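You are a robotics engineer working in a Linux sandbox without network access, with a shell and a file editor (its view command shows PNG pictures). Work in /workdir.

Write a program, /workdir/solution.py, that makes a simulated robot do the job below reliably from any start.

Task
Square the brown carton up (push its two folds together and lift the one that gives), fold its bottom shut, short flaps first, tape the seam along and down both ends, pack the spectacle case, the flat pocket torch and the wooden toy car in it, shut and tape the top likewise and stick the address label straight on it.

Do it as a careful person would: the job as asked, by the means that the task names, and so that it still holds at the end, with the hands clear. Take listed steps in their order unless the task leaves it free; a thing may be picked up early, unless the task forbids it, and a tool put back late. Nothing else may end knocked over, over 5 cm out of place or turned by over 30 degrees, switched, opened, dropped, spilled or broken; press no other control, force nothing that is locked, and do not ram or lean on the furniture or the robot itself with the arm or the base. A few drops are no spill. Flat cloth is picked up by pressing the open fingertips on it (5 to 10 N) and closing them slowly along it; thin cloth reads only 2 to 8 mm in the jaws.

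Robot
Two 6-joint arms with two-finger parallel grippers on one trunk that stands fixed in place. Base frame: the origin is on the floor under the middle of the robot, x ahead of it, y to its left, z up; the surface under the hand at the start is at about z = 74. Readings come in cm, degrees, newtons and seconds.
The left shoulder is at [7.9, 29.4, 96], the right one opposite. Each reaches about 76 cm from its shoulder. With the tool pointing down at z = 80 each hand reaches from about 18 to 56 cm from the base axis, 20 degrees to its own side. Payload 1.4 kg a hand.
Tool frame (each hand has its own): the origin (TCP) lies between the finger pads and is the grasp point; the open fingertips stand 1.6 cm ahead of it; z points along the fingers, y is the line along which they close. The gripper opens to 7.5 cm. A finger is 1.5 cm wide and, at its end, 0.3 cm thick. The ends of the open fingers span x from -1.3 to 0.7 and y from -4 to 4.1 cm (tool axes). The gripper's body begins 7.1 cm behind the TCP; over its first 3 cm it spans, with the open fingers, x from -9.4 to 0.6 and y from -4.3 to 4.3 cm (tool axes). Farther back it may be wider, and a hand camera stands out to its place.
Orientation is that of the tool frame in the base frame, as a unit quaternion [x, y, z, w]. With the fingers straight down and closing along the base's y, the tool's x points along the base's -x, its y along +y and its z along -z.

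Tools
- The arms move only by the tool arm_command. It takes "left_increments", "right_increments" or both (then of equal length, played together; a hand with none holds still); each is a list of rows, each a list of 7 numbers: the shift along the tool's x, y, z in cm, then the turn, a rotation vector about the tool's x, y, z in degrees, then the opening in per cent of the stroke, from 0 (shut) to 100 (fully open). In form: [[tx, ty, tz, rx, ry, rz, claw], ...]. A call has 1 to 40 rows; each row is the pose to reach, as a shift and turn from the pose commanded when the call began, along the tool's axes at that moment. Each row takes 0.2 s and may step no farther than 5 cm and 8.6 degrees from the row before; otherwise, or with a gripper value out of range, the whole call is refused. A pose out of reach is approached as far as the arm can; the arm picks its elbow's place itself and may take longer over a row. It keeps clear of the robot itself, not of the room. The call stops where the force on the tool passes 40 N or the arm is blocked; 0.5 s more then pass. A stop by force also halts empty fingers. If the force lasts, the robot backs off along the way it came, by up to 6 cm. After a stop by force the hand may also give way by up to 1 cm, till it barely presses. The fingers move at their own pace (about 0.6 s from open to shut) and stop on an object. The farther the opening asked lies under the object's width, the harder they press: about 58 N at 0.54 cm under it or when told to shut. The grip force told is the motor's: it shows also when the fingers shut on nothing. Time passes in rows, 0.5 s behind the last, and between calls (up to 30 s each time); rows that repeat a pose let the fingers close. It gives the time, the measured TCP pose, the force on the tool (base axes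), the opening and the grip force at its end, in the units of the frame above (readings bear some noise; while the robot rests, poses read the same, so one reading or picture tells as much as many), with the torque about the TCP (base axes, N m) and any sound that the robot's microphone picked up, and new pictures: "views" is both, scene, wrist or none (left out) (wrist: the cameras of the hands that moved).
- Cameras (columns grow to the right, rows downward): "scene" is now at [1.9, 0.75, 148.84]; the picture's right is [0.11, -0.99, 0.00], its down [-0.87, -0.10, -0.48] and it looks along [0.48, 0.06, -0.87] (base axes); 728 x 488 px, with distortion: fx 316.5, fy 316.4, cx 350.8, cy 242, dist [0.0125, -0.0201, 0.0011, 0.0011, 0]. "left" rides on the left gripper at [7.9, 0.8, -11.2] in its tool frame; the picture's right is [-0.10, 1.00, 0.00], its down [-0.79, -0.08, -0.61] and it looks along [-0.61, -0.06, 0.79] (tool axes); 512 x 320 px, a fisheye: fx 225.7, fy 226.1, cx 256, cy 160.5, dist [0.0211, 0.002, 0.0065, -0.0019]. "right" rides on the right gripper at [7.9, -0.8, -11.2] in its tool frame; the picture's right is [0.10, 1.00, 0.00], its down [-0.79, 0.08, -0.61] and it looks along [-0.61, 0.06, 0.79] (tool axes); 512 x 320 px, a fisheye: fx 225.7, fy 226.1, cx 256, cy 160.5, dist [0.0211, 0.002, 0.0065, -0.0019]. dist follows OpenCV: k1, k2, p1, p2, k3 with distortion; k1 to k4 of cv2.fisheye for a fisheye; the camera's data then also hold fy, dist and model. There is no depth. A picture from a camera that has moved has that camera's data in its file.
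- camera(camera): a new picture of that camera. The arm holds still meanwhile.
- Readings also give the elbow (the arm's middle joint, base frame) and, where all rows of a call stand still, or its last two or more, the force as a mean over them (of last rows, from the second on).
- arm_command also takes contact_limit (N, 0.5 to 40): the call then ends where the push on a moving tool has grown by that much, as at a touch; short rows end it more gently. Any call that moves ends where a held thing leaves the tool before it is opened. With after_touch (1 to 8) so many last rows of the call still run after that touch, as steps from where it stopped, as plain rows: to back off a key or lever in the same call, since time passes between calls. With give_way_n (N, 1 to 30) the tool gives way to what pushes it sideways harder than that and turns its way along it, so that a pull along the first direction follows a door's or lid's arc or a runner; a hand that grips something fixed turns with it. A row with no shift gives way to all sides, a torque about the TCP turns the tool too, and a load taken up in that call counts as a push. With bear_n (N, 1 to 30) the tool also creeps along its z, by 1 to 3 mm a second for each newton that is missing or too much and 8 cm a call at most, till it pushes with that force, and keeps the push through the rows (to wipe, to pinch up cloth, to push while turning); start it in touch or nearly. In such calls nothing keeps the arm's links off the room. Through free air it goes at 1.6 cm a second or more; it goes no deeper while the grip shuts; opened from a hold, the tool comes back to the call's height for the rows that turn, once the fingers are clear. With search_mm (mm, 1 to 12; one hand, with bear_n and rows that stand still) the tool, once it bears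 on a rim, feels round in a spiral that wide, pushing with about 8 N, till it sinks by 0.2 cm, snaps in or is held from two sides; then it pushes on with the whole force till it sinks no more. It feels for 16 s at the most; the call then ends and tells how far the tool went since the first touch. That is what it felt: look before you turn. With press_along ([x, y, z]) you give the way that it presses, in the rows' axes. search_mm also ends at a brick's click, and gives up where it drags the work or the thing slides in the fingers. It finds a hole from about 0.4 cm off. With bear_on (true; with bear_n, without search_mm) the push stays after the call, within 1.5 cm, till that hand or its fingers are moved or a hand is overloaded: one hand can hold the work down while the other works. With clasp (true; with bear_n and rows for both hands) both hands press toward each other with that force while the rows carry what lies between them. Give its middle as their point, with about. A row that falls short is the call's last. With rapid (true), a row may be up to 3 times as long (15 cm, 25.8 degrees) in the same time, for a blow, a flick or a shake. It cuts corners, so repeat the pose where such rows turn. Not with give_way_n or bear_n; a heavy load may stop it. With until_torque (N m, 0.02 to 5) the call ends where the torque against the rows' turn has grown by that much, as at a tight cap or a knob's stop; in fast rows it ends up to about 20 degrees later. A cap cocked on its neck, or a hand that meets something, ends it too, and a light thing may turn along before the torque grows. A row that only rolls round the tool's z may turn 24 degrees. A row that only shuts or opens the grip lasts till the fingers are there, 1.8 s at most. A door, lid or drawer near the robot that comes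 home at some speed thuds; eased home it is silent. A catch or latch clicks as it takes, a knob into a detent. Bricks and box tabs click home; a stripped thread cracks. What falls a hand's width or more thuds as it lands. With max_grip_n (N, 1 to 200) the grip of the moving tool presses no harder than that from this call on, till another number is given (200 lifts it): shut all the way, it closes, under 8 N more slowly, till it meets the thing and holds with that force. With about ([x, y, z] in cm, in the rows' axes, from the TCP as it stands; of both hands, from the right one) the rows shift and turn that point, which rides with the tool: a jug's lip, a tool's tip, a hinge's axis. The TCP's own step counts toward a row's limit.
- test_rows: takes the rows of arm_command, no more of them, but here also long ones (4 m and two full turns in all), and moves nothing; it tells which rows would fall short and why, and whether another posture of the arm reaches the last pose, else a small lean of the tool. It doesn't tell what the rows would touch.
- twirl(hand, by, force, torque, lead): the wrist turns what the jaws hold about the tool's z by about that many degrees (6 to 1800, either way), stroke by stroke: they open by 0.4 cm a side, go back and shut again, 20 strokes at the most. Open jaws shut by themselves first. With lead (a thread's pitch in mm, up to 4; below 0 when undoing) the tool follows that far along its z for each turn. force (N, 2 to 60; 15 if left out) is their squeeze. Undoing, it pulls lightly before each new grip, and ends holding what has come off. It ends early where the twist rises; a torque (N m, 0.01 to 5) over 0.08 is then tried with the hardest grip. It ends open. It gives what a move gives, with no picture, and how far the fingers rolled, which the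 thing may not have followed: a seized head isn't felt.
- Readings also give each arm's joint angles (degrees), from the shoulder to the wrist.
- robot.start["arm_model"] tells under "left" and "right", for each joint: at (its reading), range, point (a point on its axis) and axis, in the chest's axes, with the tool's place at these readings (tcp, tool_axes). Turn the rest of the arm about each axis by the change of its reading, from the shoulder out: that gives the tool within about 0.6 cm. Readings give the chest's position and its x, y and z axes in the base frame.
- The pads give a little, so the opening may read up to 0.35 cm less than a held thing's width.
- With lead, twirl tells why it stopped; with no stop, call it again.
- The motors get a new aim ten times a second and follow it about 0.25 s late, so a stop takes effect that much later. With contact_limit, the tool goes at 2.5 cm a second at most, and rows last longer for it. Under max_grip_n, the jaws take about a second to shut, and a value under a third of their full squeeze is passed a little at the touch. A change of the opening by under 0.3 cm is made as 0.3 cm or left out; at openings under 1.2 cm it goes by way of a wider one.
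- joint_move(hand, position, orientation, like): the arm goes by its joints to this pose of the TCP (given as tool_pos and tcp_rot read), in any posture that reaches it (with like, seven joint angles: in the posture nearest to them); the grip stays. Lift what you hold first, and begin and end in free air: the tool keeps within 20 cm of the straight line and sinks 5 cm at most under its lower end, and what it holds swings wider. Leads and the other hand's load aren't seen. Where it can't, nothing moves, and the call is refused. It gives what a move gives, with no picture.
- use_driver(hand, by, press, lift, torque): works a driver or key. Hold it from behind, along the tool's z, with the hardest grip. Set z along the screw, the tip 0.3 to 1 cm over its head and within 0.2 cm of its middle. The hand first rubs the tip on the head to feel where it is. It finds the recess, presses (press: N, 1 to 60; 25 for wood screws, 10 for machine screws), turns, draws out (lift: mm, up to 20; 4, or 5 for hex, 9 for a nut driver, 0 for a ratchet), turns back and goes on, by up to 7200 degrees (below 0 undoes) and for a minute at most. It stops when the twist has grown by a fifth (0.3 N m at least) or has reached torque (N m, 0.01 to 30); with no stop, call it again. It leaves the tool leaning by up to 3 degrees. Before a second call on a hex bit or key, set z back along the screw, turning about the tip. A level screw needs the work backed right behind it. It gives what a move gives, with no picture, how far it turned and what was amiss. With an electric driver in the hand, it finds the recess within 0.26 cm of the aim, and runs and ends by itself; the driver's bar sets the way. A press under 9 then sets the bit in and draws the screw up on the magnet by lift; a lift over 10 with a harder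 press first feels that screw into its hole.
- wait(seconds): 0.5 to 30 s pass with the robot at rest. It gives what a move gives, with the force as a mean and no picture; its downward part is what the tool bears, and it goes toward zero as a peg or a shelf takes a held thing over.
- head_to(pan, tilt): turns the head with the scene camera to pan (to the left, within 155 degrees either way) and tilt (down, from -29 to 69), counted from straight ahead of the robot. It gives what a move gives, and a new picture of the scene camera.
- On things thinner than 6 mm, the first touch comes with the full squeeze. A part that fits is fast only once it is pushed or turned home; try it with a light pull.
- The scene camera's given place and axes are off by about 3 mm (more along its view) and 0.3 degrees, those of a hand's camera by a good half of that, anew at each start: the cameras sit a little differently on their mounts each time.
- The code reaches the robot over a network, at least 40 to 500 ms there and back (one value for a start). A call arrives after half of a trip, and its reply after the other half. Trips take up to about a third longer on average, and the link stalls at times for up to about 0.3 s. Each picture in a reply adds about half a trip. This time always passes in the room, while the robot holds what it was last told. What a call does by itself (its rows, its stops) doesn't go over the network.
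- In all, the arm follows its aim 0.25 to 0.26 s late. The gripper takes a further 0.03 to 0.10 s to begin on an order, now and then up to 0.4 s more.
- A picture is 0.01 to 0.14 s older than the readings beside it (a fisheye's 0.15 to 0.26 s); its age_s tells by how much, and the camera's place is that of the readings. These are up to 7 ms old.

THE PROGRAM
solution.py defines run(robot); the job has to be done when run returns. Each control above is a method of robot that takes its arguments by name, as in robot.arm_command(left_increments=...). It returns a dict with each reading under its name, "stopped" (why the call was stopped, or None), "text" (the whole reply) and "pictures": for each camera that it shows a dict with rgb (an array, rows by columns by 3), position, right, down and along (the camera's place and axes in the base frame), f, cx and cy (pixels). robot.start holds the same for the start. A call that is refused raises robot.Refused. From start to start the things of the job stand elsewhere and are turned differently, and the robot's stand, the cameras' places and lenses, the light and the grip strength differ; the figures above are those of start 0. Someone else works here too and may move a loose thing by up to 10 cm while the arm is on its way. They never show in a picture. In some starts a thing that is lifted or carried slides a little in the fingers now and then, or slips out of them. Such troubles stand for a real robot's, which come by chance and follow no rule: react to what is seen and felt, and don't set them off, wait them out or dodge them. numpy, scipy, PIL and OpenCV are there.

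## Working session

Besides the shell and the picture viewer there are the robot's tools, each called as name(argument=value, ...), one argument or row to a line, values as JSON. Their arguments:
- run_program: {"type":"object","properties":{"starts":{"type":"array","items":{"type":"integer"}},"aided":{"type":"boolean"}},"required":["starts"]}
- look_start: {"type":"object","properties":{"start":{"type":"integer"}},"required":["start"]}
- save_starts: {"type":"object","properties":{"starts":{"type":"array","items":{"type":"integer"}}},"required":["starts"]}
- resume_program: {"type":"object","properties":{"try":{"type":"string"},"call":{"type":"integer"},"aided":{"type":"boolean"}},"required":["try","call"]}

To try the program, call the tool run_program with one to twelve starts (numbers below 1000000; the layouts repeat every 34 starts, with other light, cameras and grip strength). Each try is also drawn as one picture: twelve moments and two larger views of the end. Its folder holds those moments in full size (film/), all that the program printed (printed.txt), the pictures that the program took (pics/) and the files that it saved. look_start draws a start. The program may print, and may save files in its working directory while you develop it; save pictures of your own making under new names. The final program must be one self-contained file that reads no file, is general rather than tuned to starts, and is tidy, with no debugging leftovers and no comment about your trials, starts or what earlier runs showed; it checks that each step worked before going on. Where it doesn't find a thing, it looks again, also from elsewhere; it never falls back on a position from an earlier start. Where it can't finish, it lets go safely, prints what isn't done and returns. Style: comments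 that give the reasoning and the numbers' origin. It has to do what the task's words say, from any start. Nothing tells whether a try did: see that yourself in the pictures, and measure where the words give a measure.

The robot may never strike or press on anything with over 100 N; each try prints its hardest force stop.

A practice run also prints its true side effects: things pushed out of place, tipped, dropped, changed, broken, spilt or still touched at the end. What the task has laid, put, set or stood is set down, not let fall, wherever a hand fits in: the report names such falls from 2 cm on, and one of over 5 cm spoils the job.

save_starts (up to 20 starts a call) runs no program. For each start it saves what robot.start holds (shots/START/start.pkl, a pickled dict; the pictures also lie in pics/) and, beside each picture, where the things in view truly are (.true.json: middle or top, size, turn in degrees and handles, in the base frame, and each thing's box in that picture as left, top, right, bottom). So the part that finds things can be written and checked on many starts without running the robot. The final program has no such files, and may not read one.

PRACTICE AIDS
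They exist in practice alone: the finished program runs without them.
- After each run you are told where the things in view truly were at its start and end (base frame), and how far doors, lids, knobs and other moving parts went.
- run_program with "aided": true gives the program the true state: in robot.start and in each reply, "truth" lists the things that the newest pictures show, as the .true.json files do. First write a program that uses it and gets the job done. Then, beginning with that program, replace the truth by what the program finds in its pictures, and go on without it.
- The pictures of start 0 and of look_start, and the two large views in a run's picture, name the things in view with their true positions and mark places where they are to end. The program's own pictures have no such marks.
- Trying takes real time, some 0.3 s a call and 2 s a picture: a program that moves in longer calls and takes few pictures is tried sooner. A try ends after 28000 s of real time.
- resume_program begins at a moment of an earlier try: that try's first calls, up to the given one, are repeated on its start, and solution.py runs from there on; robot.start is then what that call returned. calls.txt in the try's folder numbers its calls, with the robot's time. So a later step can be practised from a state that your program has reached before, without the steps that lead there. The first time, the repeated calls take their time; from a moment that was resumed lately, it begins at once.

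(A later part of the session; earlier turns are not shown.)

View /workdir/view/m.png

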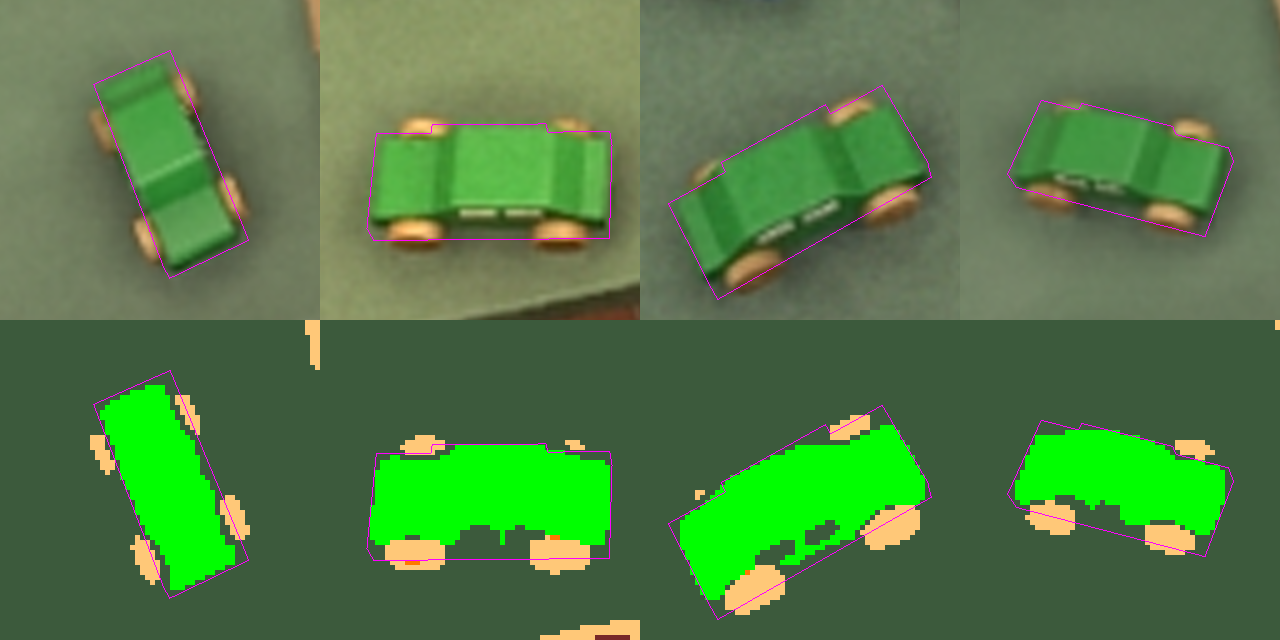

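```bash
cd /workdir; ls; ls src tools; cat build; wc -l src/*.py; cat src/geo.py
```

```text
__pycache__
build
last
pics
py
runs
shots
show
solution.py
src
start0
tools
view
src:
arms.py
base0.py
dbg.py
dev.py
e1.py
e10.py
e11.py
e12.py
e13.py
e14.py
e15.py
e16.py
e17.py
e18.py
e19.py
e2.py
e20.py
e21.py
e22.py
e23.py
e24.py
e25.py
e26.py
e3.py
e4.py
e5.py
e6.py
e7.py
e8.py
e9.py
geo.py
model.py
see.py
x.py

tools:
_a.py
_b.py
both.py
common.py
dry.py
gunreach.py
lag.py
lay.py
mont.py
resume.py
scan.py
standreach.py
summ.py
turnreach.py
world.py
#!/bin/bash
# ./build e9 [RUN CALL] -> dev solution (with the commanded state of that moment)
cd /workdir; (cat src/geo.py src/model.py src/arms.py $(ls src/steps*.py 2>/dev/null) src/dbg.py src/$1.py; [ -n "$2" ] && python3 tools/resume.py $2 $3) > solution.py; python3 -m py_compile solution.py
   219 src/arms.py
    38 src/base0.py
    72 src/dbg.py
   135 src/dev.py
    22 src/e1.py
    39 src/e10.py
    50 src/e11.py
    48 src/e12.py
    58 src/e13.py
    36 src/e14.py
    45 src/e15.py
    53 src/e16.py
    57 src/e17.py
    50 src/e18.py
    47 src/e19.py
    12 src/e2.py
    54 src/e20.py
    38 src/e21.py
    47 src/e22.py
    64 src/e23.py
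    59 src/e24.py
    49 src/e25.py
    40 src/e26.py
    29 src/e3.py
    20 src/e4.py
    26 src/e5.py
    29 src/e6.py
    17 src/e7.py
    21 src/e8.py
    30 src/e9.py
   232 src/geo.py
   145 src/model.py
   218 src/see.py
    34 src/x.py
  2133 total
import itertools
import math
from functools import partial

import numpy as np
import cv2
from scipy.optimize import minimize
from scipy.spatial.transform import Rotation as Rot

X, Y, Z = np.eye(3)
HANDS = ("left", "right")


def vec(*v):
    return np.array(v, float)


def cos(deg):
    return math.cos(math.radians(deg))


def sin(deg):
    return math.sin(math.radians(deg))


def acos(c):
    return math.degrees(math.acos(max(-1.0, min(1.0, c))))


def unit(v):
    v = np.asarray(v, float)
    return v / math.sqrt(v @ v)


def cross(a, b):
    return vec(a[1] * b[2] - a[2] * b[1], a[2] * b[0] - a[0] * b[2], a[0] * b[1] - a[1] * b[0])


def rot(axis, deg):
    """Rotation matrix about an axis."""
    (x, y, z), c, s = unit(axis).tolist(), cos(deg), sin(deg)
    t = 1 - c
    return np.array([[c + x * x * t, x * y * t - z * s, x * z * t + y * s],
                     [x * y * t + z * s, c + y * y * t, y * z * t - x * s],
                     [x * z * t - y * s, y * z * t + x * s, c + z * z * t]])


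def rotvec(R):
    return Rot.from_matrix(R).as_rotvec(degrees=True)


def from_rotvec(v):
    return Rot.from_rotvec(np.array(v, float), degrees=True).as_matrix()


def frame(z, y=None, x=None):
    """Axes (as columns) from the z axis and a hint for y or x."""
    z = unit(z)
    if y is not None:
        y = unit(y - z * np.dot(y, z))
        return np.column_stack([cross(y, z), y, z])
    x = unit(x - z * np.dot(x, z))
    return np.column_stack([x, cross(z, x), z])


def heading(deg):
    return vec(cos(deg), sin(deg), 0)


def bearing(v):
    return math.degrees(math.atan2(v[1], v[0]))


def wrap(deg, period=360):
    return (deg + period / 2) % period - period / 2


def pose(p, R=np.eye(3)):
    T = np.eye(4)
    T[:3, :3], T[:3, 3] = R, p
    return T


def inv(T):
    return pose(-T[:3, :3].T @ T[:3, 3], T[:3, :3].T)


def apply(T, pts):
    return np.asarray(pts, float) @ T[:3, :3].T + T[:3, 3]


def shifted(T, d):
    return pose(T[:3, 3] + d, T[:3, :3])


def turned(T, axis, deg, about):
    """The pose T after a turn about an axis through a point."""
    R = rot(axis, deg)
    return pose(about + R @ (T[:3, 3] - about), R @ T[:3, :3])


def gap(A, B):
    """Distance (cm) and angle (degrees) between two poses."""
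    return np.linalg.norm(A[:3, 3] - B[:3, 3]), acos((np.sum(A[:3, :3] * B[:3, :3]) - 1) / 2)


def blend(A, B, t):
    turn = from_rotvec(rotvec(A[:3, :3].T @ B[:3, :3]) * t)
    return pose(A[:3, 3] * (1 - t) + B[:3, 3] * t, A[:3, :3] @ turn)


DOWN = frame(-Z, y=Y)

# ---------------------------------------------------------------- kinematics
# Link lengths from arm_model. The angles here are the same for both arms: yaw, shoulder,
# elbow, wrist pitch, wrist yaw, roll; all zero is upper arm upright and tool straight ahead.
BASE = {"left": vec(6, 30, 96), "right": vec(6, -30, 96)}
UPPER, FORE, WRIST, TOOL = vec(0, 0, 26.4), vec(24.5, 0, 6), vec(7.4, 0, 0), vec(16.63, 0, -4.4)
TOOL_AXES = frame(X, y=Y)
Q_LO, Q_HI = vec(-148, -88, -88, -88, -88, -118), vec(148, 118, 85, 88, 88, 118)


def angles_of(hand, reading):
    a, side = reading, (1 if hand == "right" else -1)
    return vec(side * a[0], a[1], a[3] - 90, a[4], -side * (a[5] - 90), side * a[6])


def chain(hand, q):
    """Tool pose and the places of shoulder, elbow, wrist pitch and wrist yaw joints."""
    R = rot(Z, q[0])
    pts = [BASE[hand] + R @ vec(2, 0, 0)]
    for a, link in zip(q[1:4], (UPPER, FORE, WRIST)):
        R = R @ rot(Y, a)
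        pts.append(pts[-1] + R @ link)
    R = R @ rot(Z, q[4]) @ rot(X, q[5])
    return pose(pts[-1] + R @ TOOL, R @ TOOL_AXES), np.array(pts)


def solve(hand, T):
    """Joint angles (elbow up) for a tool pose, and the room in degrees to the nearest limit."""
    R = T[:3, :3] @ TOOL_AXES.T
    w = T[:3, 3] - R @ TOOL - BASE[hand]
    yaw = bearing(w)
    M = rot(Z, -yaw) @ R
    pitch, swing, roll = bearing((M[0, 0], -M[2, 0])), 90 - acos(M[1, 0]), bearing((M[1, 1], -M[1, 2]))
    r = math.hypot(w[0], w[1]) - 2 - WRIST[0] * cos(pitch)
    h = w[2] + WRIST[0] * sin(pitch)
    a, b, d = UPPER[2], math.hypot(*FORE), math.hypot(r, h)
    shoulder = bearing((h, r)) - acos((d * d + a * a - b * b) / (2 * a * d))
    elbow = acos((d * d - a * a - b * b) / (2 * a * b)) - bearing((FORE[2], FORE[0]))
    q = vec(yaw, shoulder, elbow, wrap(pitch - shoulder - elbow), swing, roll)
    # A nearly straight elbow counts as a limit too: 1 cm of reach is worth 5 degrees.
    return q, min((q - Q_LO).min(), (Q_HI - q).min(), 5 * (a + b - 0.3 - d))


# ---------------------------------------------------------------- cameras
class View:
    """One picture with its camera model."""

    def __init__(self, pic):
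        self.rgb = np.ascontiguousarray(pic["rgb"])
        self.T = pose(pic["position"], np.column_stack([pic["right"], pic["down"], pic["along"]]))
        u, _, vt = np.linalg.svd(self.T[:3, :3])
        self.T[:3, :3] = u @ vt
        self.K = np.array([[pic["f"], 0, pic["cx"]], [0, pic.get("fy", pic["f"]), pic["cy"]], [0, 0, 1.0]])
        self.dist = np.array(pic.get("dist", np.zeros(5)), float)
        self.fisheye = pic.get("model") == "fisheye"

    def project(self, pts):
        c = apply(inv(self.T), pts)
        x, y, z = c[..., 0], c[..., 1], c[..., 2]
        k = self.dist
        if self.fisheye:
            r = np.hypot(x, y) + 1e-9
            t = np.arctan2(r, z)
            s = t * (1 + k[0] * t**2 + k[1] * t**4 + k[2] * t**6 + k[3] * t**8) / r
            u, v = x * s, y * s
        else:
            z = np.maximum(z, 1e-3)
            x, y = np.clip(x / z, -1.6, 1.6), np.clip(y / z, -1.6, 1.6)
            r2 = x * x + y * y
            s = 1 + k[0] * r2 + k[1] * r2**2 + k[4] * r2**3
            u = x * s + 2 * k[2] * x * y + k[3] * (r2 + 2 * x * x)
            v = y * s + k[2] * (r2 + 2 * y * y) + 2 * k[3] * x * y
        return np.stack([u * self.K[0, 0] + self.K[0, 2], v * self.K[1, 1] + self.K[1, 2]], -1)

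    def rays(self, px):
        px = np.asarray(px, float).reshape(-1, 1, 2)
        if self.fisheye:
            n = (px[:, 0] - self.K[:2, 2]) / np.diag(self.K)[:2]
            s = np.linalg.norm(n, axis=1) + 1e-9
            t, k = s.copy(), self.dist
            for _ in range(6):
                t = s / (1 + k[0] * t**2 + k[1] * t**4 + k[2] * t**6 + k[3] * t**8)
            d = np.column_stack([n * (np.sin(t) / s)[:, None], np.cos(t)])
        else:
            n = cv2.undistortPoints(px, self.K, self.dist)[:, 0]
            d = np.column_stack([n, np.ones(len(n))])
            d /= np.linalg.norm(d, axis=1)[:, None]
        return d @ self.T[:3, :3].T

    def on_plane(self, px, point, normal=Z):
        d, o = self.rays(px), self.T[:3, 3]
        return o + d * (np.dot(point - o, normal) / (d @ normal))[:, None]

    def warp(self, origin, du, dv, size, image=None):
        """Square-on picture of a plane: pixel (i, j) shows origin + i * du + j * dv."""
        i, j = np.meshgrid(np.arange(size[0]), np.arange(size[1]))
        px = self.project(origin + i[..., None] * du + j[..., None] * dv).astype(np.float32)
        return cv2.remap(self.rgb if image is None else image, px[..., 0], px[..., 1], cv2.INTER_LINEAR)


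def jacobian(hand, q):
    """Rows: TCP shift (cm) and turn (rad) for a radian of each joint."""
    T, pts = chain(hand, q)
    R = rot(Z, q[0])
    side = R @ Y
    axes = [Z, side, side, side, R @ rot(Y, q[1] + q[2] + q[3]) @ Z, T[:3, 2]]
    points = [BASE[hand], *pts, pts[3]]
    return np.array([[*cross(a, T[:3, 3] - p), *a] for a, p in zip(axes, points)]).T


# Stiffness of the joints (N m / rad), fitted to the lag and the force read while pressing.
STIFFNESS = vec(300, 280, 200, 15, 14, 10.3)


def loaded(hand, T, *pushes):
    """The command under which the soft arm stands at T while it exerts each (force, point)."""
    q = solve(hand, T)[0]
    J = jacobian(hand, q)
    torque = sum(J[:3].T @ force + J[3:].T @ cross(at - T[:3, 3], force) for force, at in pushes) / 100
    return chain(hand, q + np.degrees(torque / STIFFNESS))[0]
```

```bash
cd /workdir; cat src/model.py; cat src/arms.py
```

```text
# ---------------------------------------------------------------- shapes
TABLE = 74.0
TIP = vec(-0.3, 0, 1.6)  # middle of the finger ends in the tool frame


class Block:
    """A box in the room: the pose of its middle and its half sizes."""

    def __init__(self, T, size):
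        self.T, self.half = T, np.asarray(size, float) / 2

    def distance(self, pts):
        d = np.abs((pts - self.T[:3, 3]) @ self.T[:3, :3]) - self.half
        return np.linalg.norm(np.maximum(d, 0), axis=-1) + np.minimum(d.max(-1), 0)


def standing(xy, yaw, size):
    return Block(pose([xy[0], xy[1], TABLE + size[2] / 2], rot(Z, yaw)), size)


# The plate that carries the arms and the mast of the head, measured in the scene picture.
TRUNK = [Block(pose([3.5, 0, 87]), (22, 86, 5)), Block(pose([-3, 0, 120]), (8, 8, 62))]

# Balls (x, y, z, radius) that cover a finger, with y counted from its pad, and the rest of a hand.
FINGER = np.array([[0.3, 0.15, 1.35, 0.25], [-1, 0.15, 1.35, 0.25], [0.1, 0.5, -1.5, 0.5], [-3.1, 0.5, -1.5, 0.5],
                   [-0.3, 1.0, -4.8, 1.0], [-4.4, 1.0, -4.8, 1.0], [-8.4, 1.0, -5.2, 1.0]])
PALM = np.array([[x, y, -8.3, 1.4] for x in (-0.6, -4.4, -8.2) for y in (-3.1, 0, 3.1)]
                + [[-4.4, 0, -12.5, 3.6], [-4.4, 0, -16.6, 4.0], [3, 0, -11.8, 1.0], [8.2, 0, -11.8, 2.4]])


def balls(hand, q, opening=0.0):
    """Balls that cover the hand and the arm, in the base frame."""
    T, joints = chain(hand, q)
    finger = FINGER + vec(0, opening / 2, 0, 0)
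    local = np.vstack([finger, finger * vec(1, -1, 1, 1), PALM])
    shoulder, elbow, wrist = joints[:3]
    arm = [[*wrist, 4.5], [*elbow, 5.5]] + [[*(elbow + (wrist - elbow) * t), 4.5] for t in (0.25, 0.5, 0.75)]
    arm += [[*(shoulder + (elbow - shoulder) * t), 4.0] for t in (0.5, 0.75)]
    return np.vstack([np.column_stack([apply(T, local[:, :3]), local[:, 3]]), arm])


def room(b, blocks):
    """Least distance between balls and blocks."""
    return min([(k.distance(b[:, :3]) - b[:, 3]).min() for k in blocks], default=99.0)


def apart(a, b):
    """Least distance between two sets of balls."""
    return (np.linalg.norm(a[:, None, :3] - b[None, :, :3], axis=-1) - a[:, None, 3] - b[None, :, 3]).min()


def own_room(hand, b):
    """Distance of the hand and wrist from the trunk and from the arm's own shoulder and upper arm."""
    own = np.vstack([b[-2:], [[*BASE[hand], 6.0]]])
    return min(room(b[:-6], TRUNK), apart(b[:-6], own))


# The carton's inner sizes, the length of its flaps and the card's thickness. The creases of the
# short flaps lie one card lower than those of the long ones, which are to lie on top.
LENGTH, WIDTH, HEIGHT, FLAP, CARD = 22.0, 16.0, 10.1, 8.0, 0.35


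class Carton:
    """The carton: x runs along the seam and z toward the end that is worked on.

    Its sides are counted round z from +x on, so that 0 and 2 are the short ones. The flaps' angles
    are 0 when open and 90 when shut; None stands for an end that is taped or of no interest.
    """

    def __init__(self, T, shear=90, upper=(0, 0, 0, 0), lower=(0, 0, 0, 0)):
        self.T, self.shear, self.upper, self.lower = T, shear, upper, lower
        self.middle, self.seam, self.axis = T[:3, 3], T[:3, 0], T[:3, 2]
        self.across = rot(self.axis, shear) @ self.seam

    def but(self, **changes):
        return Carton(**{**dict(T=self.T, shear=self.shear, upper=self.upper, lower=self.lower), **changes})

    def side(self, k):
        """Middle of a wall's inner face, the way along it, the way out of it, and its length."""
        sign = 1 if k < 2 else -1
        if k % 2:
            p, along, length = self.across * WIDTH / 2, -self.seam, LENGTH
        else:
            p, along, length = self.seam * LENGTH / 2, self.across, WIDTH
        return self.middle + sign * p, sign * along, sign * cross(along, self.axis), length

    def flap(self, k, angle, end=1):
        """Middle of a flap's crease, the way from there to its edge, and the way out of its outer face."""
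        p, _, out, _ = self.side(k)
        up = end * self.axis
        crease = p + up * (HEIGHT / 2 - (0 if k % 2 else 0.4))
        return crease, up * cos(angle) - out * sin(angle), out * cos(angle) + up * sin(angle)

    def on_flap(self, k, angle, reach, along=0.0, above=0.0):
        """A point on or above the outer face of an upper flap."""
        crease, edge, face = self.flap(k, angle)
        return crease + reach * edge + along * self.side(k)[1] + (CARD + above) * face

    def blocks(self):
        found = []
        for k in range(4):
            p, along, out, length = self.side(k)
            found.append(Block(pose(p + out * CARD / 2, frame(out, x=along)), (length, HEIGHT, CARD)))
            for end, angles in ((1, self.upper), (-1, self.lower)):
                if angles is not None:
                    crease, edge, face = self.flap(k, angles[k], end)
                    middle = crease + edge * FLAP / 2 + face * CARD / 2
                    found.append(Block(pose(middle, frame(face, x=along)), (length, FLAP, CARD)))
        return found

    def panels(self):
        """The corners of the walls and flaps, and of the whole body if an end is shut."""
        found = []
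        for k in range(4):
            p, along, out, length = self.side(k)
            ends = np.outer((-1, 1), along * length / 2)
            found.append(np.vstack([p + out * CARD + ends + e * self.axis * HEIGHT / 2 for e in (1, -1)]))
            for end, angles in ((1, self.upper), (-1, self.lower)):
                if angles is not None:
                    crease, edge, face = self.flap(k, angles[k], end)
                    found.append(np.vstack([crease + face * CARD + ends * 0.97 + r * edge for r in (0, FLAP)]))
        if self.upper is None or self.lower is None:
            found.append(np.vstack(found[::len(found) // 4]))
        return found

    def moved(self, shift=0 * Z, yaw=0.0):
        return self.but(T=shifted(turned(self.T, Z, yaw, self.middle), shift))

    def resting(self, above=0.0):
        """The same carton with its lowest point on the table, or so far above it."""
        floor = CARD if self.lower is None and self.axis[2] > 0.99 else 0
        return self.moved((TABLE + above + floor - np.vstack(self.panels())[:, 2].min()) * Z)

    def hull(self):
        """Solid blocks round the body and round the flaps of each end, for moves through free air."""
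        found = [Block(self.T, (LENGTH + 2 * CARD + WIDTH * abs(cos(self.shear)), WIDTH + 2 * CARD, HEIGHT))]
        for end, angles in ((1, self.upper), (-1, self.lower)):
            if angles is not None:
                height = FLAP * max(0.05, max(cos(a) for a in angles))
                wider = 2 * FLAP * max(0, sin(-min(angles)))
                size = (2 * found[0].half[0] + wider, 2 * found[0].half[1] + wider, height)
                found.append(Block(self.T @ pose([0, 0, end * (HEIGHT + height) / 2]), size))
        return found


# ---------------------------------------------------------------- moving
class Failed(Exception):
    """A step did not work and the job cannot go on."""


def other(hand):
    return HANDS[hand == "left"]


def tip_at(p, R):
    """The tool pose that has the finger ends at p."""
    return pose(p - R @ TIP, R)


def steps(A, B, step, turn):
    d, a = gap(A, B)
    return max(1, int(np.ceil(max(d / step, a / turn) - 1e-6)))


class Arms:
    """Turns poses in the base frame into rows, and keeps track of what was commanded."""

    def __init__(self, robot):
        self.robot, self.now, self.views = robot, robot.start, {}
        self.note(robot.start)
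        self.aim = {h: self.at(h) for h in HANDS}
        self.opening = {h: self.width(h) for h in HANDS}
        self.load = {h: np.zeros((0, 4)) for h in HANDS}  # balls round a held thing, in the tool frame
        self.blocks = {}
        self.random = np.random.default_rng(0)

    def note(self, reply):
        if "left_tool_pos" in reply:
            self.now = reply
        for name, pic in (reply.get("pictures") or {}).items():
            self.views[name] = View(pic)
        return reply

    def call(self, name, **args):
        return self.note(getattr(self.robot, name)(**args))

    def at(self, hand):
        return pose(self.now[hand + "_tool_pos"], Rot.from_quat(self.now[hand + "_tcp_rot"]).as_matrix())

    def tip(self, hand):
        return apply(self.at(hand), TIP)

    def width(self, hand):
        return self.now[hand + "_grip_width"]

    def force(self, hand):
        return vec(*self.now[hand + "_ft_force"])

    def play(self, paths, **options):
        """One row for each pose. Tells whether the arms got through without a stop."""
        count = max(map(len, paths.values()))
        paths = {h: p + p[-1:] * (count - len(p)) for h, p in paths.items()}
        views = options.pop("views", None)
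        for i in range(0, count, 40):
            for h, path in paths.items():
                moves = [inv(self.aim[h]) @ T for T in path[i:i + 40]]
                claw = float(np.clip(self.opening[h] / 0.075, 0, 100))
                options[h + "_increments"] = [[*M[:3, 3].tolist(), *rotvec(M[:3, :3]).tolist(), claw] for M in moves]
            if views and i + 40 >= count:
                options["views"] = views
            reply = self.call("arm_command", **options)
            for h, path in paths.items():
                short = reply["stopped"] or h + " hand out of reach" in reply["text"]
                self.aim[h] = self.at(h) if short else path[i:i + 40][-1]
            if reply["stopped"]:
                return False
        return True

    def glide(self, left=(), right=(), step=2.5, turn=7, hold=0, **options):
        """Straight moves through the given poses, both hands in step."""
        ways = {h: list(w) for h, w in zip(HANDS, (left, right)) if len(w)}
        paths, last = {h: [] for h in ways}, dict(self.aim)
        for i in range(max(map(len, ways.values()))):
            goals = {h: w[min(i, len(w) - 1)] for h, w in ways.items()}
            n = max(steps(last[h], T, step, turn) for h, T in goals.items())
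            for h, T in goals.items():
                paths[h] += [blend(last[h], T, (k + 1) / n) for k in range(n)]
            last = goals
        return self.play({h: p + p[-1:] * hold for h, p in paths.items()}, **options)

    def move(self, hand, *way, **options):
        return self.glide(**{hand: way}, **options)

    def jaws(self, hand, opening, **options):
        self.opening[hand] = opening
        return self.play({hand: [self.aim[hand]] * 3}, **options)

    def shape(self, hand, q, opening=None):
        """Balls round an arm and what it holds."""
        b = balls(hand, q, self.opening[hand] if opening is None else opening)
        load = self.load[hand]
        if len(load):
            b = np.vstack([np.column_stack([apply(chain(hand, q)[0], load[:, :3]), load[:, 3]]), b])
        return b

    def clearance(self, hand, q, mate=None, skip=()):
        b = self.shape(hand, q)
        blocks = [k for name, ks in self.blocks.items() if name not in skip for k in ks]
        free = min(room(b, blocks), (b[:, 2] - b[:, 3]).min() - TABLE, own_room(hand, b))
        return free if mate is None else min(free, apart(b, mate))

    def route(self, hand, goal):
        """Joint angles along a free way to a pose: straight if possible, else by two random trees."""
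        mate = self.shape(other(hand), solve(other(hand), self.at(other(hand)))[0])
        ends = [np.clip(solve(hand, T)[0], Q_LO + 0.5, Q_HI - 0.5) for T in (self.aim[hand], goal)]
        tight = [self.clearance(hand, q, mate) for q in ends]
        places = [chain(hand, q)[0][:3, 3] for q in ends]

        def free(q):
            # 3 cm of room are kept, less close to an end that has less itself.
            p = chain(hand, q)[0][:3, 3]
            need = min([3.0] + [c - 0.3 + 0.15 * np.linalg.norm(p - e) for c, e in zip(tight, places)])
            return self.clearance(hand, q, mate) > need

        def joined(a, b):
            n = int(np.abs((b - a) * vec(1, 1, 0.8, 0.5, 0.5, 0.4)).max() / 2) + 1
            return all(free(a + (b - a) * k / n) for k in sorted(range(1, n + 1), key=lambda k: -(k & -k)))

        if joined(*ends):
            return ends
        trees = [[(q, None)] for q in ends]
        lo = np.maximum(np.minimum(*ends) - 50, vec(-100, -60, -70, -80, -75, -112))
        hi = np.minimum(np.maximum(*ends) + 50, vec(100, 80, 80, 84, 75, 112))
        for k in range(3000):
            mine, theirs = trees[k % 2], trees[1 - k % 2]
            target = self.random.uniform(lo, hi)
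            near = min(mine, key=lambda node: np.linalg.norm(node[0] - target))
            q = near[0] + (target - near[0]) * min(1, 35 / np.linalg.norm(target - near[0]))
            if not joined(near[0], q):
                continue
            mine.append((q, near))
            meet = min(theirs, key=lambda node: np.linalg.norm(node[0] - q))
            if joined(q, meet[0]):
                halves = [[], []]
                for half, node in zip(halves, (mine[-1], meet) if k % 2 == 0 else (meet, mine[-1])):
                    while node:
                        half.append(node[0])
                        node = node[1]
                way = halves[0][::-1] + halves[1]
                for _ in range(40):
                    i, j = sorted(self.random.choice(len(way) - 1, 2))
                    a, b = (way[n] + (way[n + 1] - way[n]) * self.random.uniform() for n in (i, j))
                    if i < j and joined(a, b):
                        way[i + 1:j + 1] = [a, b]
                return way
        raise Failed("found no free way for the %s arm" % hand)

    def travel(self, hand, goal, step=4.0, turn=8.0, **options):
        """A move through free air, round whatever is known to stand there."""
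        way = self.route(hand, goal)
        fine = [chain(hand, a + (b - a) * t)[0] for a, b in zip(way, way[1:])
                for t in np.linspace(0, 1, int(np.abs(b - a).max() * 1.5) + 2)[1:]][:-1] + [goal]
        path, last = [], self.aim[hand]
        for T, after in zip(fine, fine[1:] + [None]):
            if after is None or steps(last, after, step, turn) > 1:
                n = steps(last, T, step, turn)
                path += [blend(last, T, (k + 1) / n) for k in range(n)]
                last = T
        if not self.play({hand: path}, **options):
            raise Failed("the %s arm ran into something" % hand)

    def rate(self, hand, way, opening=None, skip=(), work=None, mates=None, floor=-99.0):
        """The least room along a way, in cm; 5 degrees to a joint's limit count as 1 cm.

        For each pose, work lists the blocks that the finger ends work on and mates the other arm's balls.
        """
        blocks = [k for name, ks in self.blocks.items() if name not in skip for k in ks]
        worst, solved = 99.0, []
        for T in way:
            q, margin = solve(hand, T)
            worst = min(worst, margin / 5)
            if worst <= floor:
                return worst
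            solved.append(q)
        for i, q in enumerate(solved):
            b = self.shape(hand, q, opening)
            # The finger ends are meant to touch; what lies behind them may come close, if it must.
            rest = np.delete(b, len(self.load[hand]) + np.array([0, 1, 2, 7, 8, 9]), 0)
            near = min(room(rest, work[i] if work else ()), (rest[:, 2] - rest[:, 3]).min() - TABLE)
            worst = min(worst, room(b, blocks), own_room(hand, b), 2.5 * near)
            if mates:
                worst = min(worst, apart(b, mates[i]))
            if worst <= floor:
                break
        return worst

    def choose(self, hand, make, choices, cost=None, enough=3.0, **rating):
        """Of the ways that make() gives for the choices, the one with the most room: (room, choice, way)."""
        best = (-99.0, None, None)
        priced = [(cost(*choice) if cost else 0, choice) for choice in itertools.product(*choices)]
        for price, choice in sorted(priced, key=lambda entry: entry[0]):
            if enough - price > best[0]:
                way = make(*choice)
                score = min(enough, self.rate(hand, way, floor=best[0] + price, **rating)) - price
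                if score > best[0]:
                    best = (score, choice, way)
        return best

    def choose_both(self, make, choices, **options):
        """Ways that the two hands can go at the same time: (room, choices, ways), the last two by hand."""
        alone = {h: self.choose(h, partial(make, h), choices, **options) for h in HANDS}
        best = (-99.0, None, None)
        for first in HANDS:
            score, choice, way = alone[first]
            second = other(first)
            mates = [self.shape(first, solve(first, T)[0], options.get("opening")) for T in way]
            mate = self.choose(second, partial(make, second), choices, mates=mates, **options)
            if min(score, mate[0]) > best[0]:
                best = (min(score, mate[0]), {first: choice, second: mate[1]}, {first: way, second: mate[2]})
            if best[0] >= min(entry[0] for entry in alone.values()):
                break
        return best
```

```bash
cd /workdir; cat src/see.py; cat tools/common.py; cat tools/_a.py
```

```text
# ---------------------------------------------------------------- seeing
# Colours as log(red / green) and log(blue / green), less those of the table. That cancels the
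# light and the camera's cast: what is left varies by about 0.03.
TINTS = {"table": (0, 0), "card": (0.4, -0.16), "tape": (0.6, -0.5), "red": (0.98, 0.28), "blue": (-0.22, 0.55),
         "lime": (-0.6, -0.5), "grey": (0.17, 0.17), "floor": (0.7, 0)}


def log_colours(rgb):
    c = np.log(cv2.GaussianBlur(rgb, (0, 0), 0.8).astype(np.float32) + 4)
    return np.dstack([c[..., 0] - c[..., 1], c[..., 2] - c[..., 1], c[..., 1]])


def table_colour(rgb):
    """The colour of the dull green table, or None if hardly any of it shows."""
    c = log_colours(rgb)
    green = (np.abs(c[..., 0] + 0.18) < 0.15) & (np.abs(c[..., 1] + 0.3) < 0.2)
    return np.median(c[green], 0) if green.mean() > 0.03 else None


def corners(block):
    return apply(block.T, np.array(list(itertools.product((-1, 1), repeat=3))) * block.half)


def prism(T, outline, low, high):
    """The points of an outline in the xy plane of T, at two heights."""
    return apply(T, [[x, y, z] for x, y in outline for z in (low, high)])


def oblong(length, width, round_by=0.0):
    return [(i * (length / 2 - a), j * (width / 2 - b)) for i in (-1, 1) for j in (-1, 1)
            for a, b in ((round_by, 0), (0, round_by))]


def circle(x, y, radius):
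    return [(x + radius * cos(a), y + radius * sin(a)) for a in range(0, 360, 20)]


def lying(x, y, yaw):
    return pose([x, y, TABLE], rot(Z, yaw))


def grown(mask, by):
    return cv2.dilate(mask.astype(np.uint8), cv2.getStructuringElement(cv2.MORPH_ELLIPSE, (2 * by + 1,) * 2)) > 0


class Sight(View):
    """A view whose pixels are sorted by colour. Things are found by fitting their outlines to these."""

    def __init__(self, pic, table):
        super().__init__(pic)
        c = log_colours(self.rgb) - table
        self.light = c[..., 2]
        self.kinds = np.argmin([np.hypot(c[..., 0] - a, c[..., 1] - b) for a, b in TINTS.values()], 0)
        # The fingers are so dark that their tint means nothing.
        self.kinds[self.light < -2.0] = list(TINTS).index("grey")

    def mask(self, *names):
        return np.isin(self.kinds, [list(TINTS).index(name) for name in names])

    def draw(self, solids, window=None, zoom=1):
        """The silhouette of convex solids, each given by its points, within a window (x, y, width, height)."""
        x, y, w, h = window or (0, 0, *self.kinds.shape[::-1])
        canvas = np.zeros((h * zoom, w * zoom), np.uint8)
        px = ((self.project(np.vstack(solids)) - (x, y) + 0.5) * zoom - 0.5) * 16
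        for part in np.split(px.round().astype(np.int32), np.cumsum([len(s) for s in solids])[:-1]):
            cv2.fillConvexPoly(canvas, cv2.convexHull(part), 1, shift=4)
        return canvas

    def behind(self, spheres, margin=1.5):
        """The pixels that these balls may cover."""
        cube = np.array([unit(d) for d in itertools.product((-1, 0, 1), repeat=3) if any(d)])
        ahead = [b for b in spheres if (b[:3] - self.T[:3, 3]) @ self.T[:3, 2] > b[3] + margin]
        return self.draw([b[:3] + (b[3] + margin) * cube for b in ahead]) > 0 if ahead else self.kinds < 0

    def blobs(self, mask, z, least):
        """The middles, on the level z, of the three largest patches that cover at least so many square cm."""
        _, _, stats, middles = cv2.connectedComponentsWithStats(mask.astype(np.uint8))
        found = []
        for i in 1 + np.argsort(-stats[1:, 4])[:3]:
            p = self.on_plane(middles[i], z * Z)[0]
            if stats[i, 4] * (np.linalg.norm(p - self.T[:3, 3]) / self.K[0, 0]) ** 2 > least:
                found.append(p)
        return found

    def fit(self, score, solids, starts, spread):
        """The parameters whose silhouette gathers the most score (1 for the thing, -1 against it, 0 unknown).

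        The search begins at the best of the starts; what the picture leaves open stays there. Also gives
        the shares of the silhouette that speak for it and against it.
        """
        score, spread = score.astype(np.float32), np.asarray(spread, float)
        start = np.asarray(max(starts, key=lambda p: score[self.draw(solids(*p)) > 0].sum()), float)
        window = cv2.boundingRect(grown(self.draw(solids(*start)), 25).astype(np.uint8))
        x, y, w, h = window
        if not w:
            return start, 0.0, 1.0
        zoom = 3 if w * h < 12000 else 2
        fine = cv2.resize(score[y:y + h, x:x + w], None, fx=zoom, fy=zoom)

        def loss(p):
            inside = self.draw(solids(*p), window, zoom)
            return 5 * np.sum(((p - start) / spread) ** 2) - cv2.mean(fine, inside)[0] * cv2.countNonZero(inside) / zoom**2

        best = start
        for size in (1, -0.5, 0.25):
            simplex = np.vstack([best, best + np.diag(spread * size)])
            options = dict(initial_simplex=simplex, xatol=0.05, fatol=0.5, maxfev=70 * len(start))
            best = minimize(loss, best, method="Nelder-Mead", options=options).x
        inside = fine[self.draw(solids(*best), window, zoom) > 0]
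        return (best, np.mean(inside > 0.5), np.mean(inside < -0.5)) if len(inside) else (start, 0.0, 1.0)

    def search(self, score, solids, seeds, yaws, least):
        """The pose on the table of a thing whose solids(pose) lie round one of the seeds, or None."""
        for p in seeds:
            found, share, against = self.fit(score, lambda *place: solids(lying(*place)),
                                             [(p[0], p[1], yaw) for yaw in yaws], (2, 2, 12))
            if share > least and against < 0.12:
                return lying(*found)
        return None

    def table(self):
        """The table top as a mask in the picture and as an outline in the base frame."""
        solid = cv2.morphologyEx(self.mask("table").astype(np.uint8), cv2.MORPH_OPEN, np.ones((7, 7)))
        hull = cv2.convexHull(cv2.findNonZero(solid))
        outline = cv2.convexHull(self.on_plane(hull[:, 0], TABLE * Z)[:, :2].astype(np.float32))
        return cv2.fillConvexPoly(np.zeros_like(solid), hull, 1) > 0, outline


# The things to pack: colour and size.
GOODS = {"spectacle case": ("red", (14.8, 5.2, 3.4)), "wooden toy car": ("lime", (9.6, 4.9, 3.8)),
         "flat pocket torch": ("blue", (10.0, 5.0, 3.0))}


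def good_solids(name, T):
    length, width, height = GOODS[name][1]
    if name == "wooden toy car":  # a low body between the wheels, with a cabin on it
        return [prism(T, oblong(length, 3.9), 0.7, 2.4), prism(T, oblong(4.6, 3.6), 2.4, height)]
    return [prism(T, oblong(length, width, 0.7), 0.4, height - 0.4)]


def find_good(sight, name, allowed):
    own = sight.mask(GOODS[name][0]) & allowed
    seeds = sight.blobs(own, TABLE + 2, 12)
    return sight.search(own * 1.0 - sight.mask("table"), partial(good_solids, name), seeds, range(0, 180, 15), 0.45)


# The tape gun's frame has its origin in the roller, x from the handle toward the roller, y to the side
# of the roll, and z along the roller. Sizes from the pictures.
ROLLER, ROLL, ROLL_RADIUS, HANDLE_Y, GUN_HALF = 1.2, vec(-10.45, 5.75, 0), 5.3, 3.2, 2.9


def gun_solids(G):
    handle = [(x - 23.05, y + HANDLE_Y) for x, y in oblong(13.1, 2.2)]
    return [prism(G, circle(*ROLL[:2], ROLL_RADIUS), -2.45, 2.45), prism(G, handle, -1.6, 1.6)]


def gun_blocks(G):
    return [Block(G @ pose([-8, 5, 0]), (18, 12.5, 5.8)), Block(G @ pose([-23, HANDLE_Y, 0]), (13, 2.4, 3.4))]


def find_gun(sight, allowed):
    own = sight.mask("tape", "blue") & allowed
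    from_roll = pose(GUN_HALF * Z - ROLL)
    seeds = sight.blobs(sight.mask("tape") & allowed, TABLE + 4, 25)
    T = sight.search(own * 1.0 - sight.mask("table"), lambda T: gun_solids(T @ from_roll), seeds, range(0, 360, 10), 0.6)
    return None if T is None else T @ from_roll


def find_flat_carton(sight, allowed):
    """The middle of the flat carton, with x along its walls toward the robot's right."""
    own = sight.mask("card") & allowed
    outline = oblong(LENGTH + WIDTH, HEIGHT + 2 * FLAP - 0.3)
    return sight.search(own * 1.0 - sight.mask("table"), lambda T: [prism(T, outline, 0.1, 1.1)],
                        sight.blobs(own, TABLE + 1, 600), range(-170, -9, 10), 0.85)


# The label, with x toward its yellow head, lies on top of its feeder and juts out at the other end.
LABEL, FEEDER = (11.4, 7.6), (11.8, 12.0, 7.5)


def feeder_block(label):
    return Block(label @ pose([2.6, 0, -FEEDER[2] / 2]), FEEDER)


def find_label(sight, allowed):
    z = TABLE + FEEDER[2]
    white = sight.mask("grey") & (sight.light > 0.15) & allowed
    head = sight.mask("tape") & grown(white, 6)
    # Closing the mask fills the print in.
    own = ~grown(~grown(white | head, 3), 3)
    for p in sight.blobs(head, z, 2):
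        def solids(T):
            return [prism(T @ pose([-4.7, 0, 0]), oblong(*LABEL), FEEDER[2], FEEDER[2])]
        T = sight.search(own * 2.0 - 1, solids, [p], range(0, 360, 10), 0.85)
        if T is not None:
            return T @ pose([-4.7, 0, FEEDER[2]])
    return None


# The leaflet stands like a roof, with x pointing away from the robot: its width, front foot, ridge and back foot.
LEAFLET, FOOT, RIDGE, BACK = 42.0, vec(-10.4, 0, 0), vec(5.3, 0, 26.5), vec(8.9, 0, 0)


def leaflet_solids(T):
    return [apply(T, [p + side * LEAFLET / 2 * Y for side in (-1, 1) for p in (FOOT, RIDGE, BACK)])]


def leaflet_blocks(T):
    return [Block(T @ pose((p + RIDGE) / 2, frame(RIDGE - p, y=Y)), (0.6, LEAFLET, np.linalg.norm(RIDGE - p)))
            for p in (FOOT, BACK)]


def find_leaflet(sight, allowed):
    own = (sight.mask("grey") & (sight.light > 0.1) | sight.mask("card", "tape")) & allowed
    seeds = sight.blobs(own, TABLE + 3, 150)
    return sight.search(own * 1.0 - sight.mask("table"), leaflet_solids, seeds, range(-40, 41, 10), 0.1)
import sys,json,glob,pickle
sys.path.insert(0,'/workdir/tools')
exec(open('/workdir/src/geo.py').read())
exec(open('/workdir/src/model.py').read())
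from mont import mont
np.set_printoptions(precision=2,suppress=True,linewidth=170)
def load(f):
    d=json.load(open(f[:-4]+'.json')); d['rgb']=cv2.imread(f)[...,::-1]; return View(d)
def grid(im,o,ppc,every=2):
    im=im.copy()
    for k in range(-60,60,every):
        x=int(round((k-o[0])*ppc)); y=int(round((o[1]-k)*ppc))
        if 0<=x<im.shape[1]: cv2.line(im,(x,0),(x,8),(255,255,0),1); cv2.putText(im,str(k),(x-6,20),0,.35,(255,255,0),1)
        if 0<=y<im.shape[0]: cv2.line(im,(0,y),(8,y),(255,255,0),1); cv2.putText(im,str(k),(10,y+4),0,.35,(255,255,0),1)
    for i in range(-60,60,every):
        for j in range(-60,60,every):
            cv2.circle(im,(int(round((i-o[0])*ppc)),int(round((o[1]-j)*ppc))),1,(255,255,0),-1)
    return im
def cs(a): return np.cos(np.radians(a))
def sn(a): return np.sin(np.radians(a))
def tip(p,R): return pose(p-R@TIP,R)
exec(open('/workdir/src/arms.py').read())
import itertools
class Fake(Arms):
    def __init__(s):
        s.opening={h:0 for h in HANDS}; s.load={h:np.zeros((0,4)) for h in HANDS}; s.blocks={}; s.random=np.random.default_rng(0)
exec(open('/workdir/src/see.py').read())
def sight(f,table=None):
    d=json.load(open(f[:-4]+'.json')); d['rgb']=np.ascontiguousarray(cv2.imread(f)[...,::-1]); return Sight(d,table_colour(d['rgb']) if table is None else table)
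def outline(S,solids,im,col=(255,0,255)):
    cs,_=cv2.findContours(S.draw(solids,None,im.shape[0]//S.rgb.shape[0]),cv2.RETR_LIST,cv2.CHAIN_APPROX_NONE); cv2.drawContours(im,cs,-1,col,1)
from world import *
import time
out={}; ims=[]; E={}
for n in range(34):
    t0=time.time(); S=sight(rundir(n)+'/pics/004_scene.png'); W=world(n); top,ol=S.table(); R={'outline':ol}
    al=grown(top,3); sol=[]
    def take(k,T,solids):
        global al
        R[k]=T
        if T is None: print(n,'no',k); return
        sol.extend(solids(T)); al=al&~grown(S.draw(solids(T)),3)
    take('brown carton',find_flat_carton(S,al),lambda T:[prism(T,oblong(38,26),0,1)])
    take('blue tape gun',find_gun(S,al),gun_solids)
    for k in GOODS: take(k,find_good(S,k,al),partial(good_solids,k))
    take('carton leaflet',find_leaflet(S,al),leaflet_solids)
    take('address label',find_label(S,al),lambda T:[prism(T,oblong(*LABEL),0,0)])
    for k,T in R.items():
        if k in W and T is not None:
            p=T[:3,3]; y=bearing(T[:3,0]); t=W[k]; per=180
            if k=='brown carton': p=apply(T,[-8,0,0])
            if 'gun' in k: p=apply(T,[-14.15,5,0]); per=360
            if 'label' in k or 'leaflet' in k: y-=90; per=360
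            E.setdefault(k,[]).append([*(p-t['centre'])[:2],wrap(y-t['yaw'],per)])
    out[n]=R; im=S.rgb[...,::-1].copy(); outline(S,sol,im); ims.append(im[20:420,60:700])
print(time.time()-t0)
for k,e in E.items(): e=np.array(e); print(k.ljust(18),len(e),e.mean(0),e.std(0),np.abs(e).max(0))
pickle.dump(out,open('/workdir/view/found.pkl','wb'))
cv2.imwrite('view/m.png',np.vstack([np.hstack([ims[i] for i in r]) for r in((1,12),(22,32))]))
```

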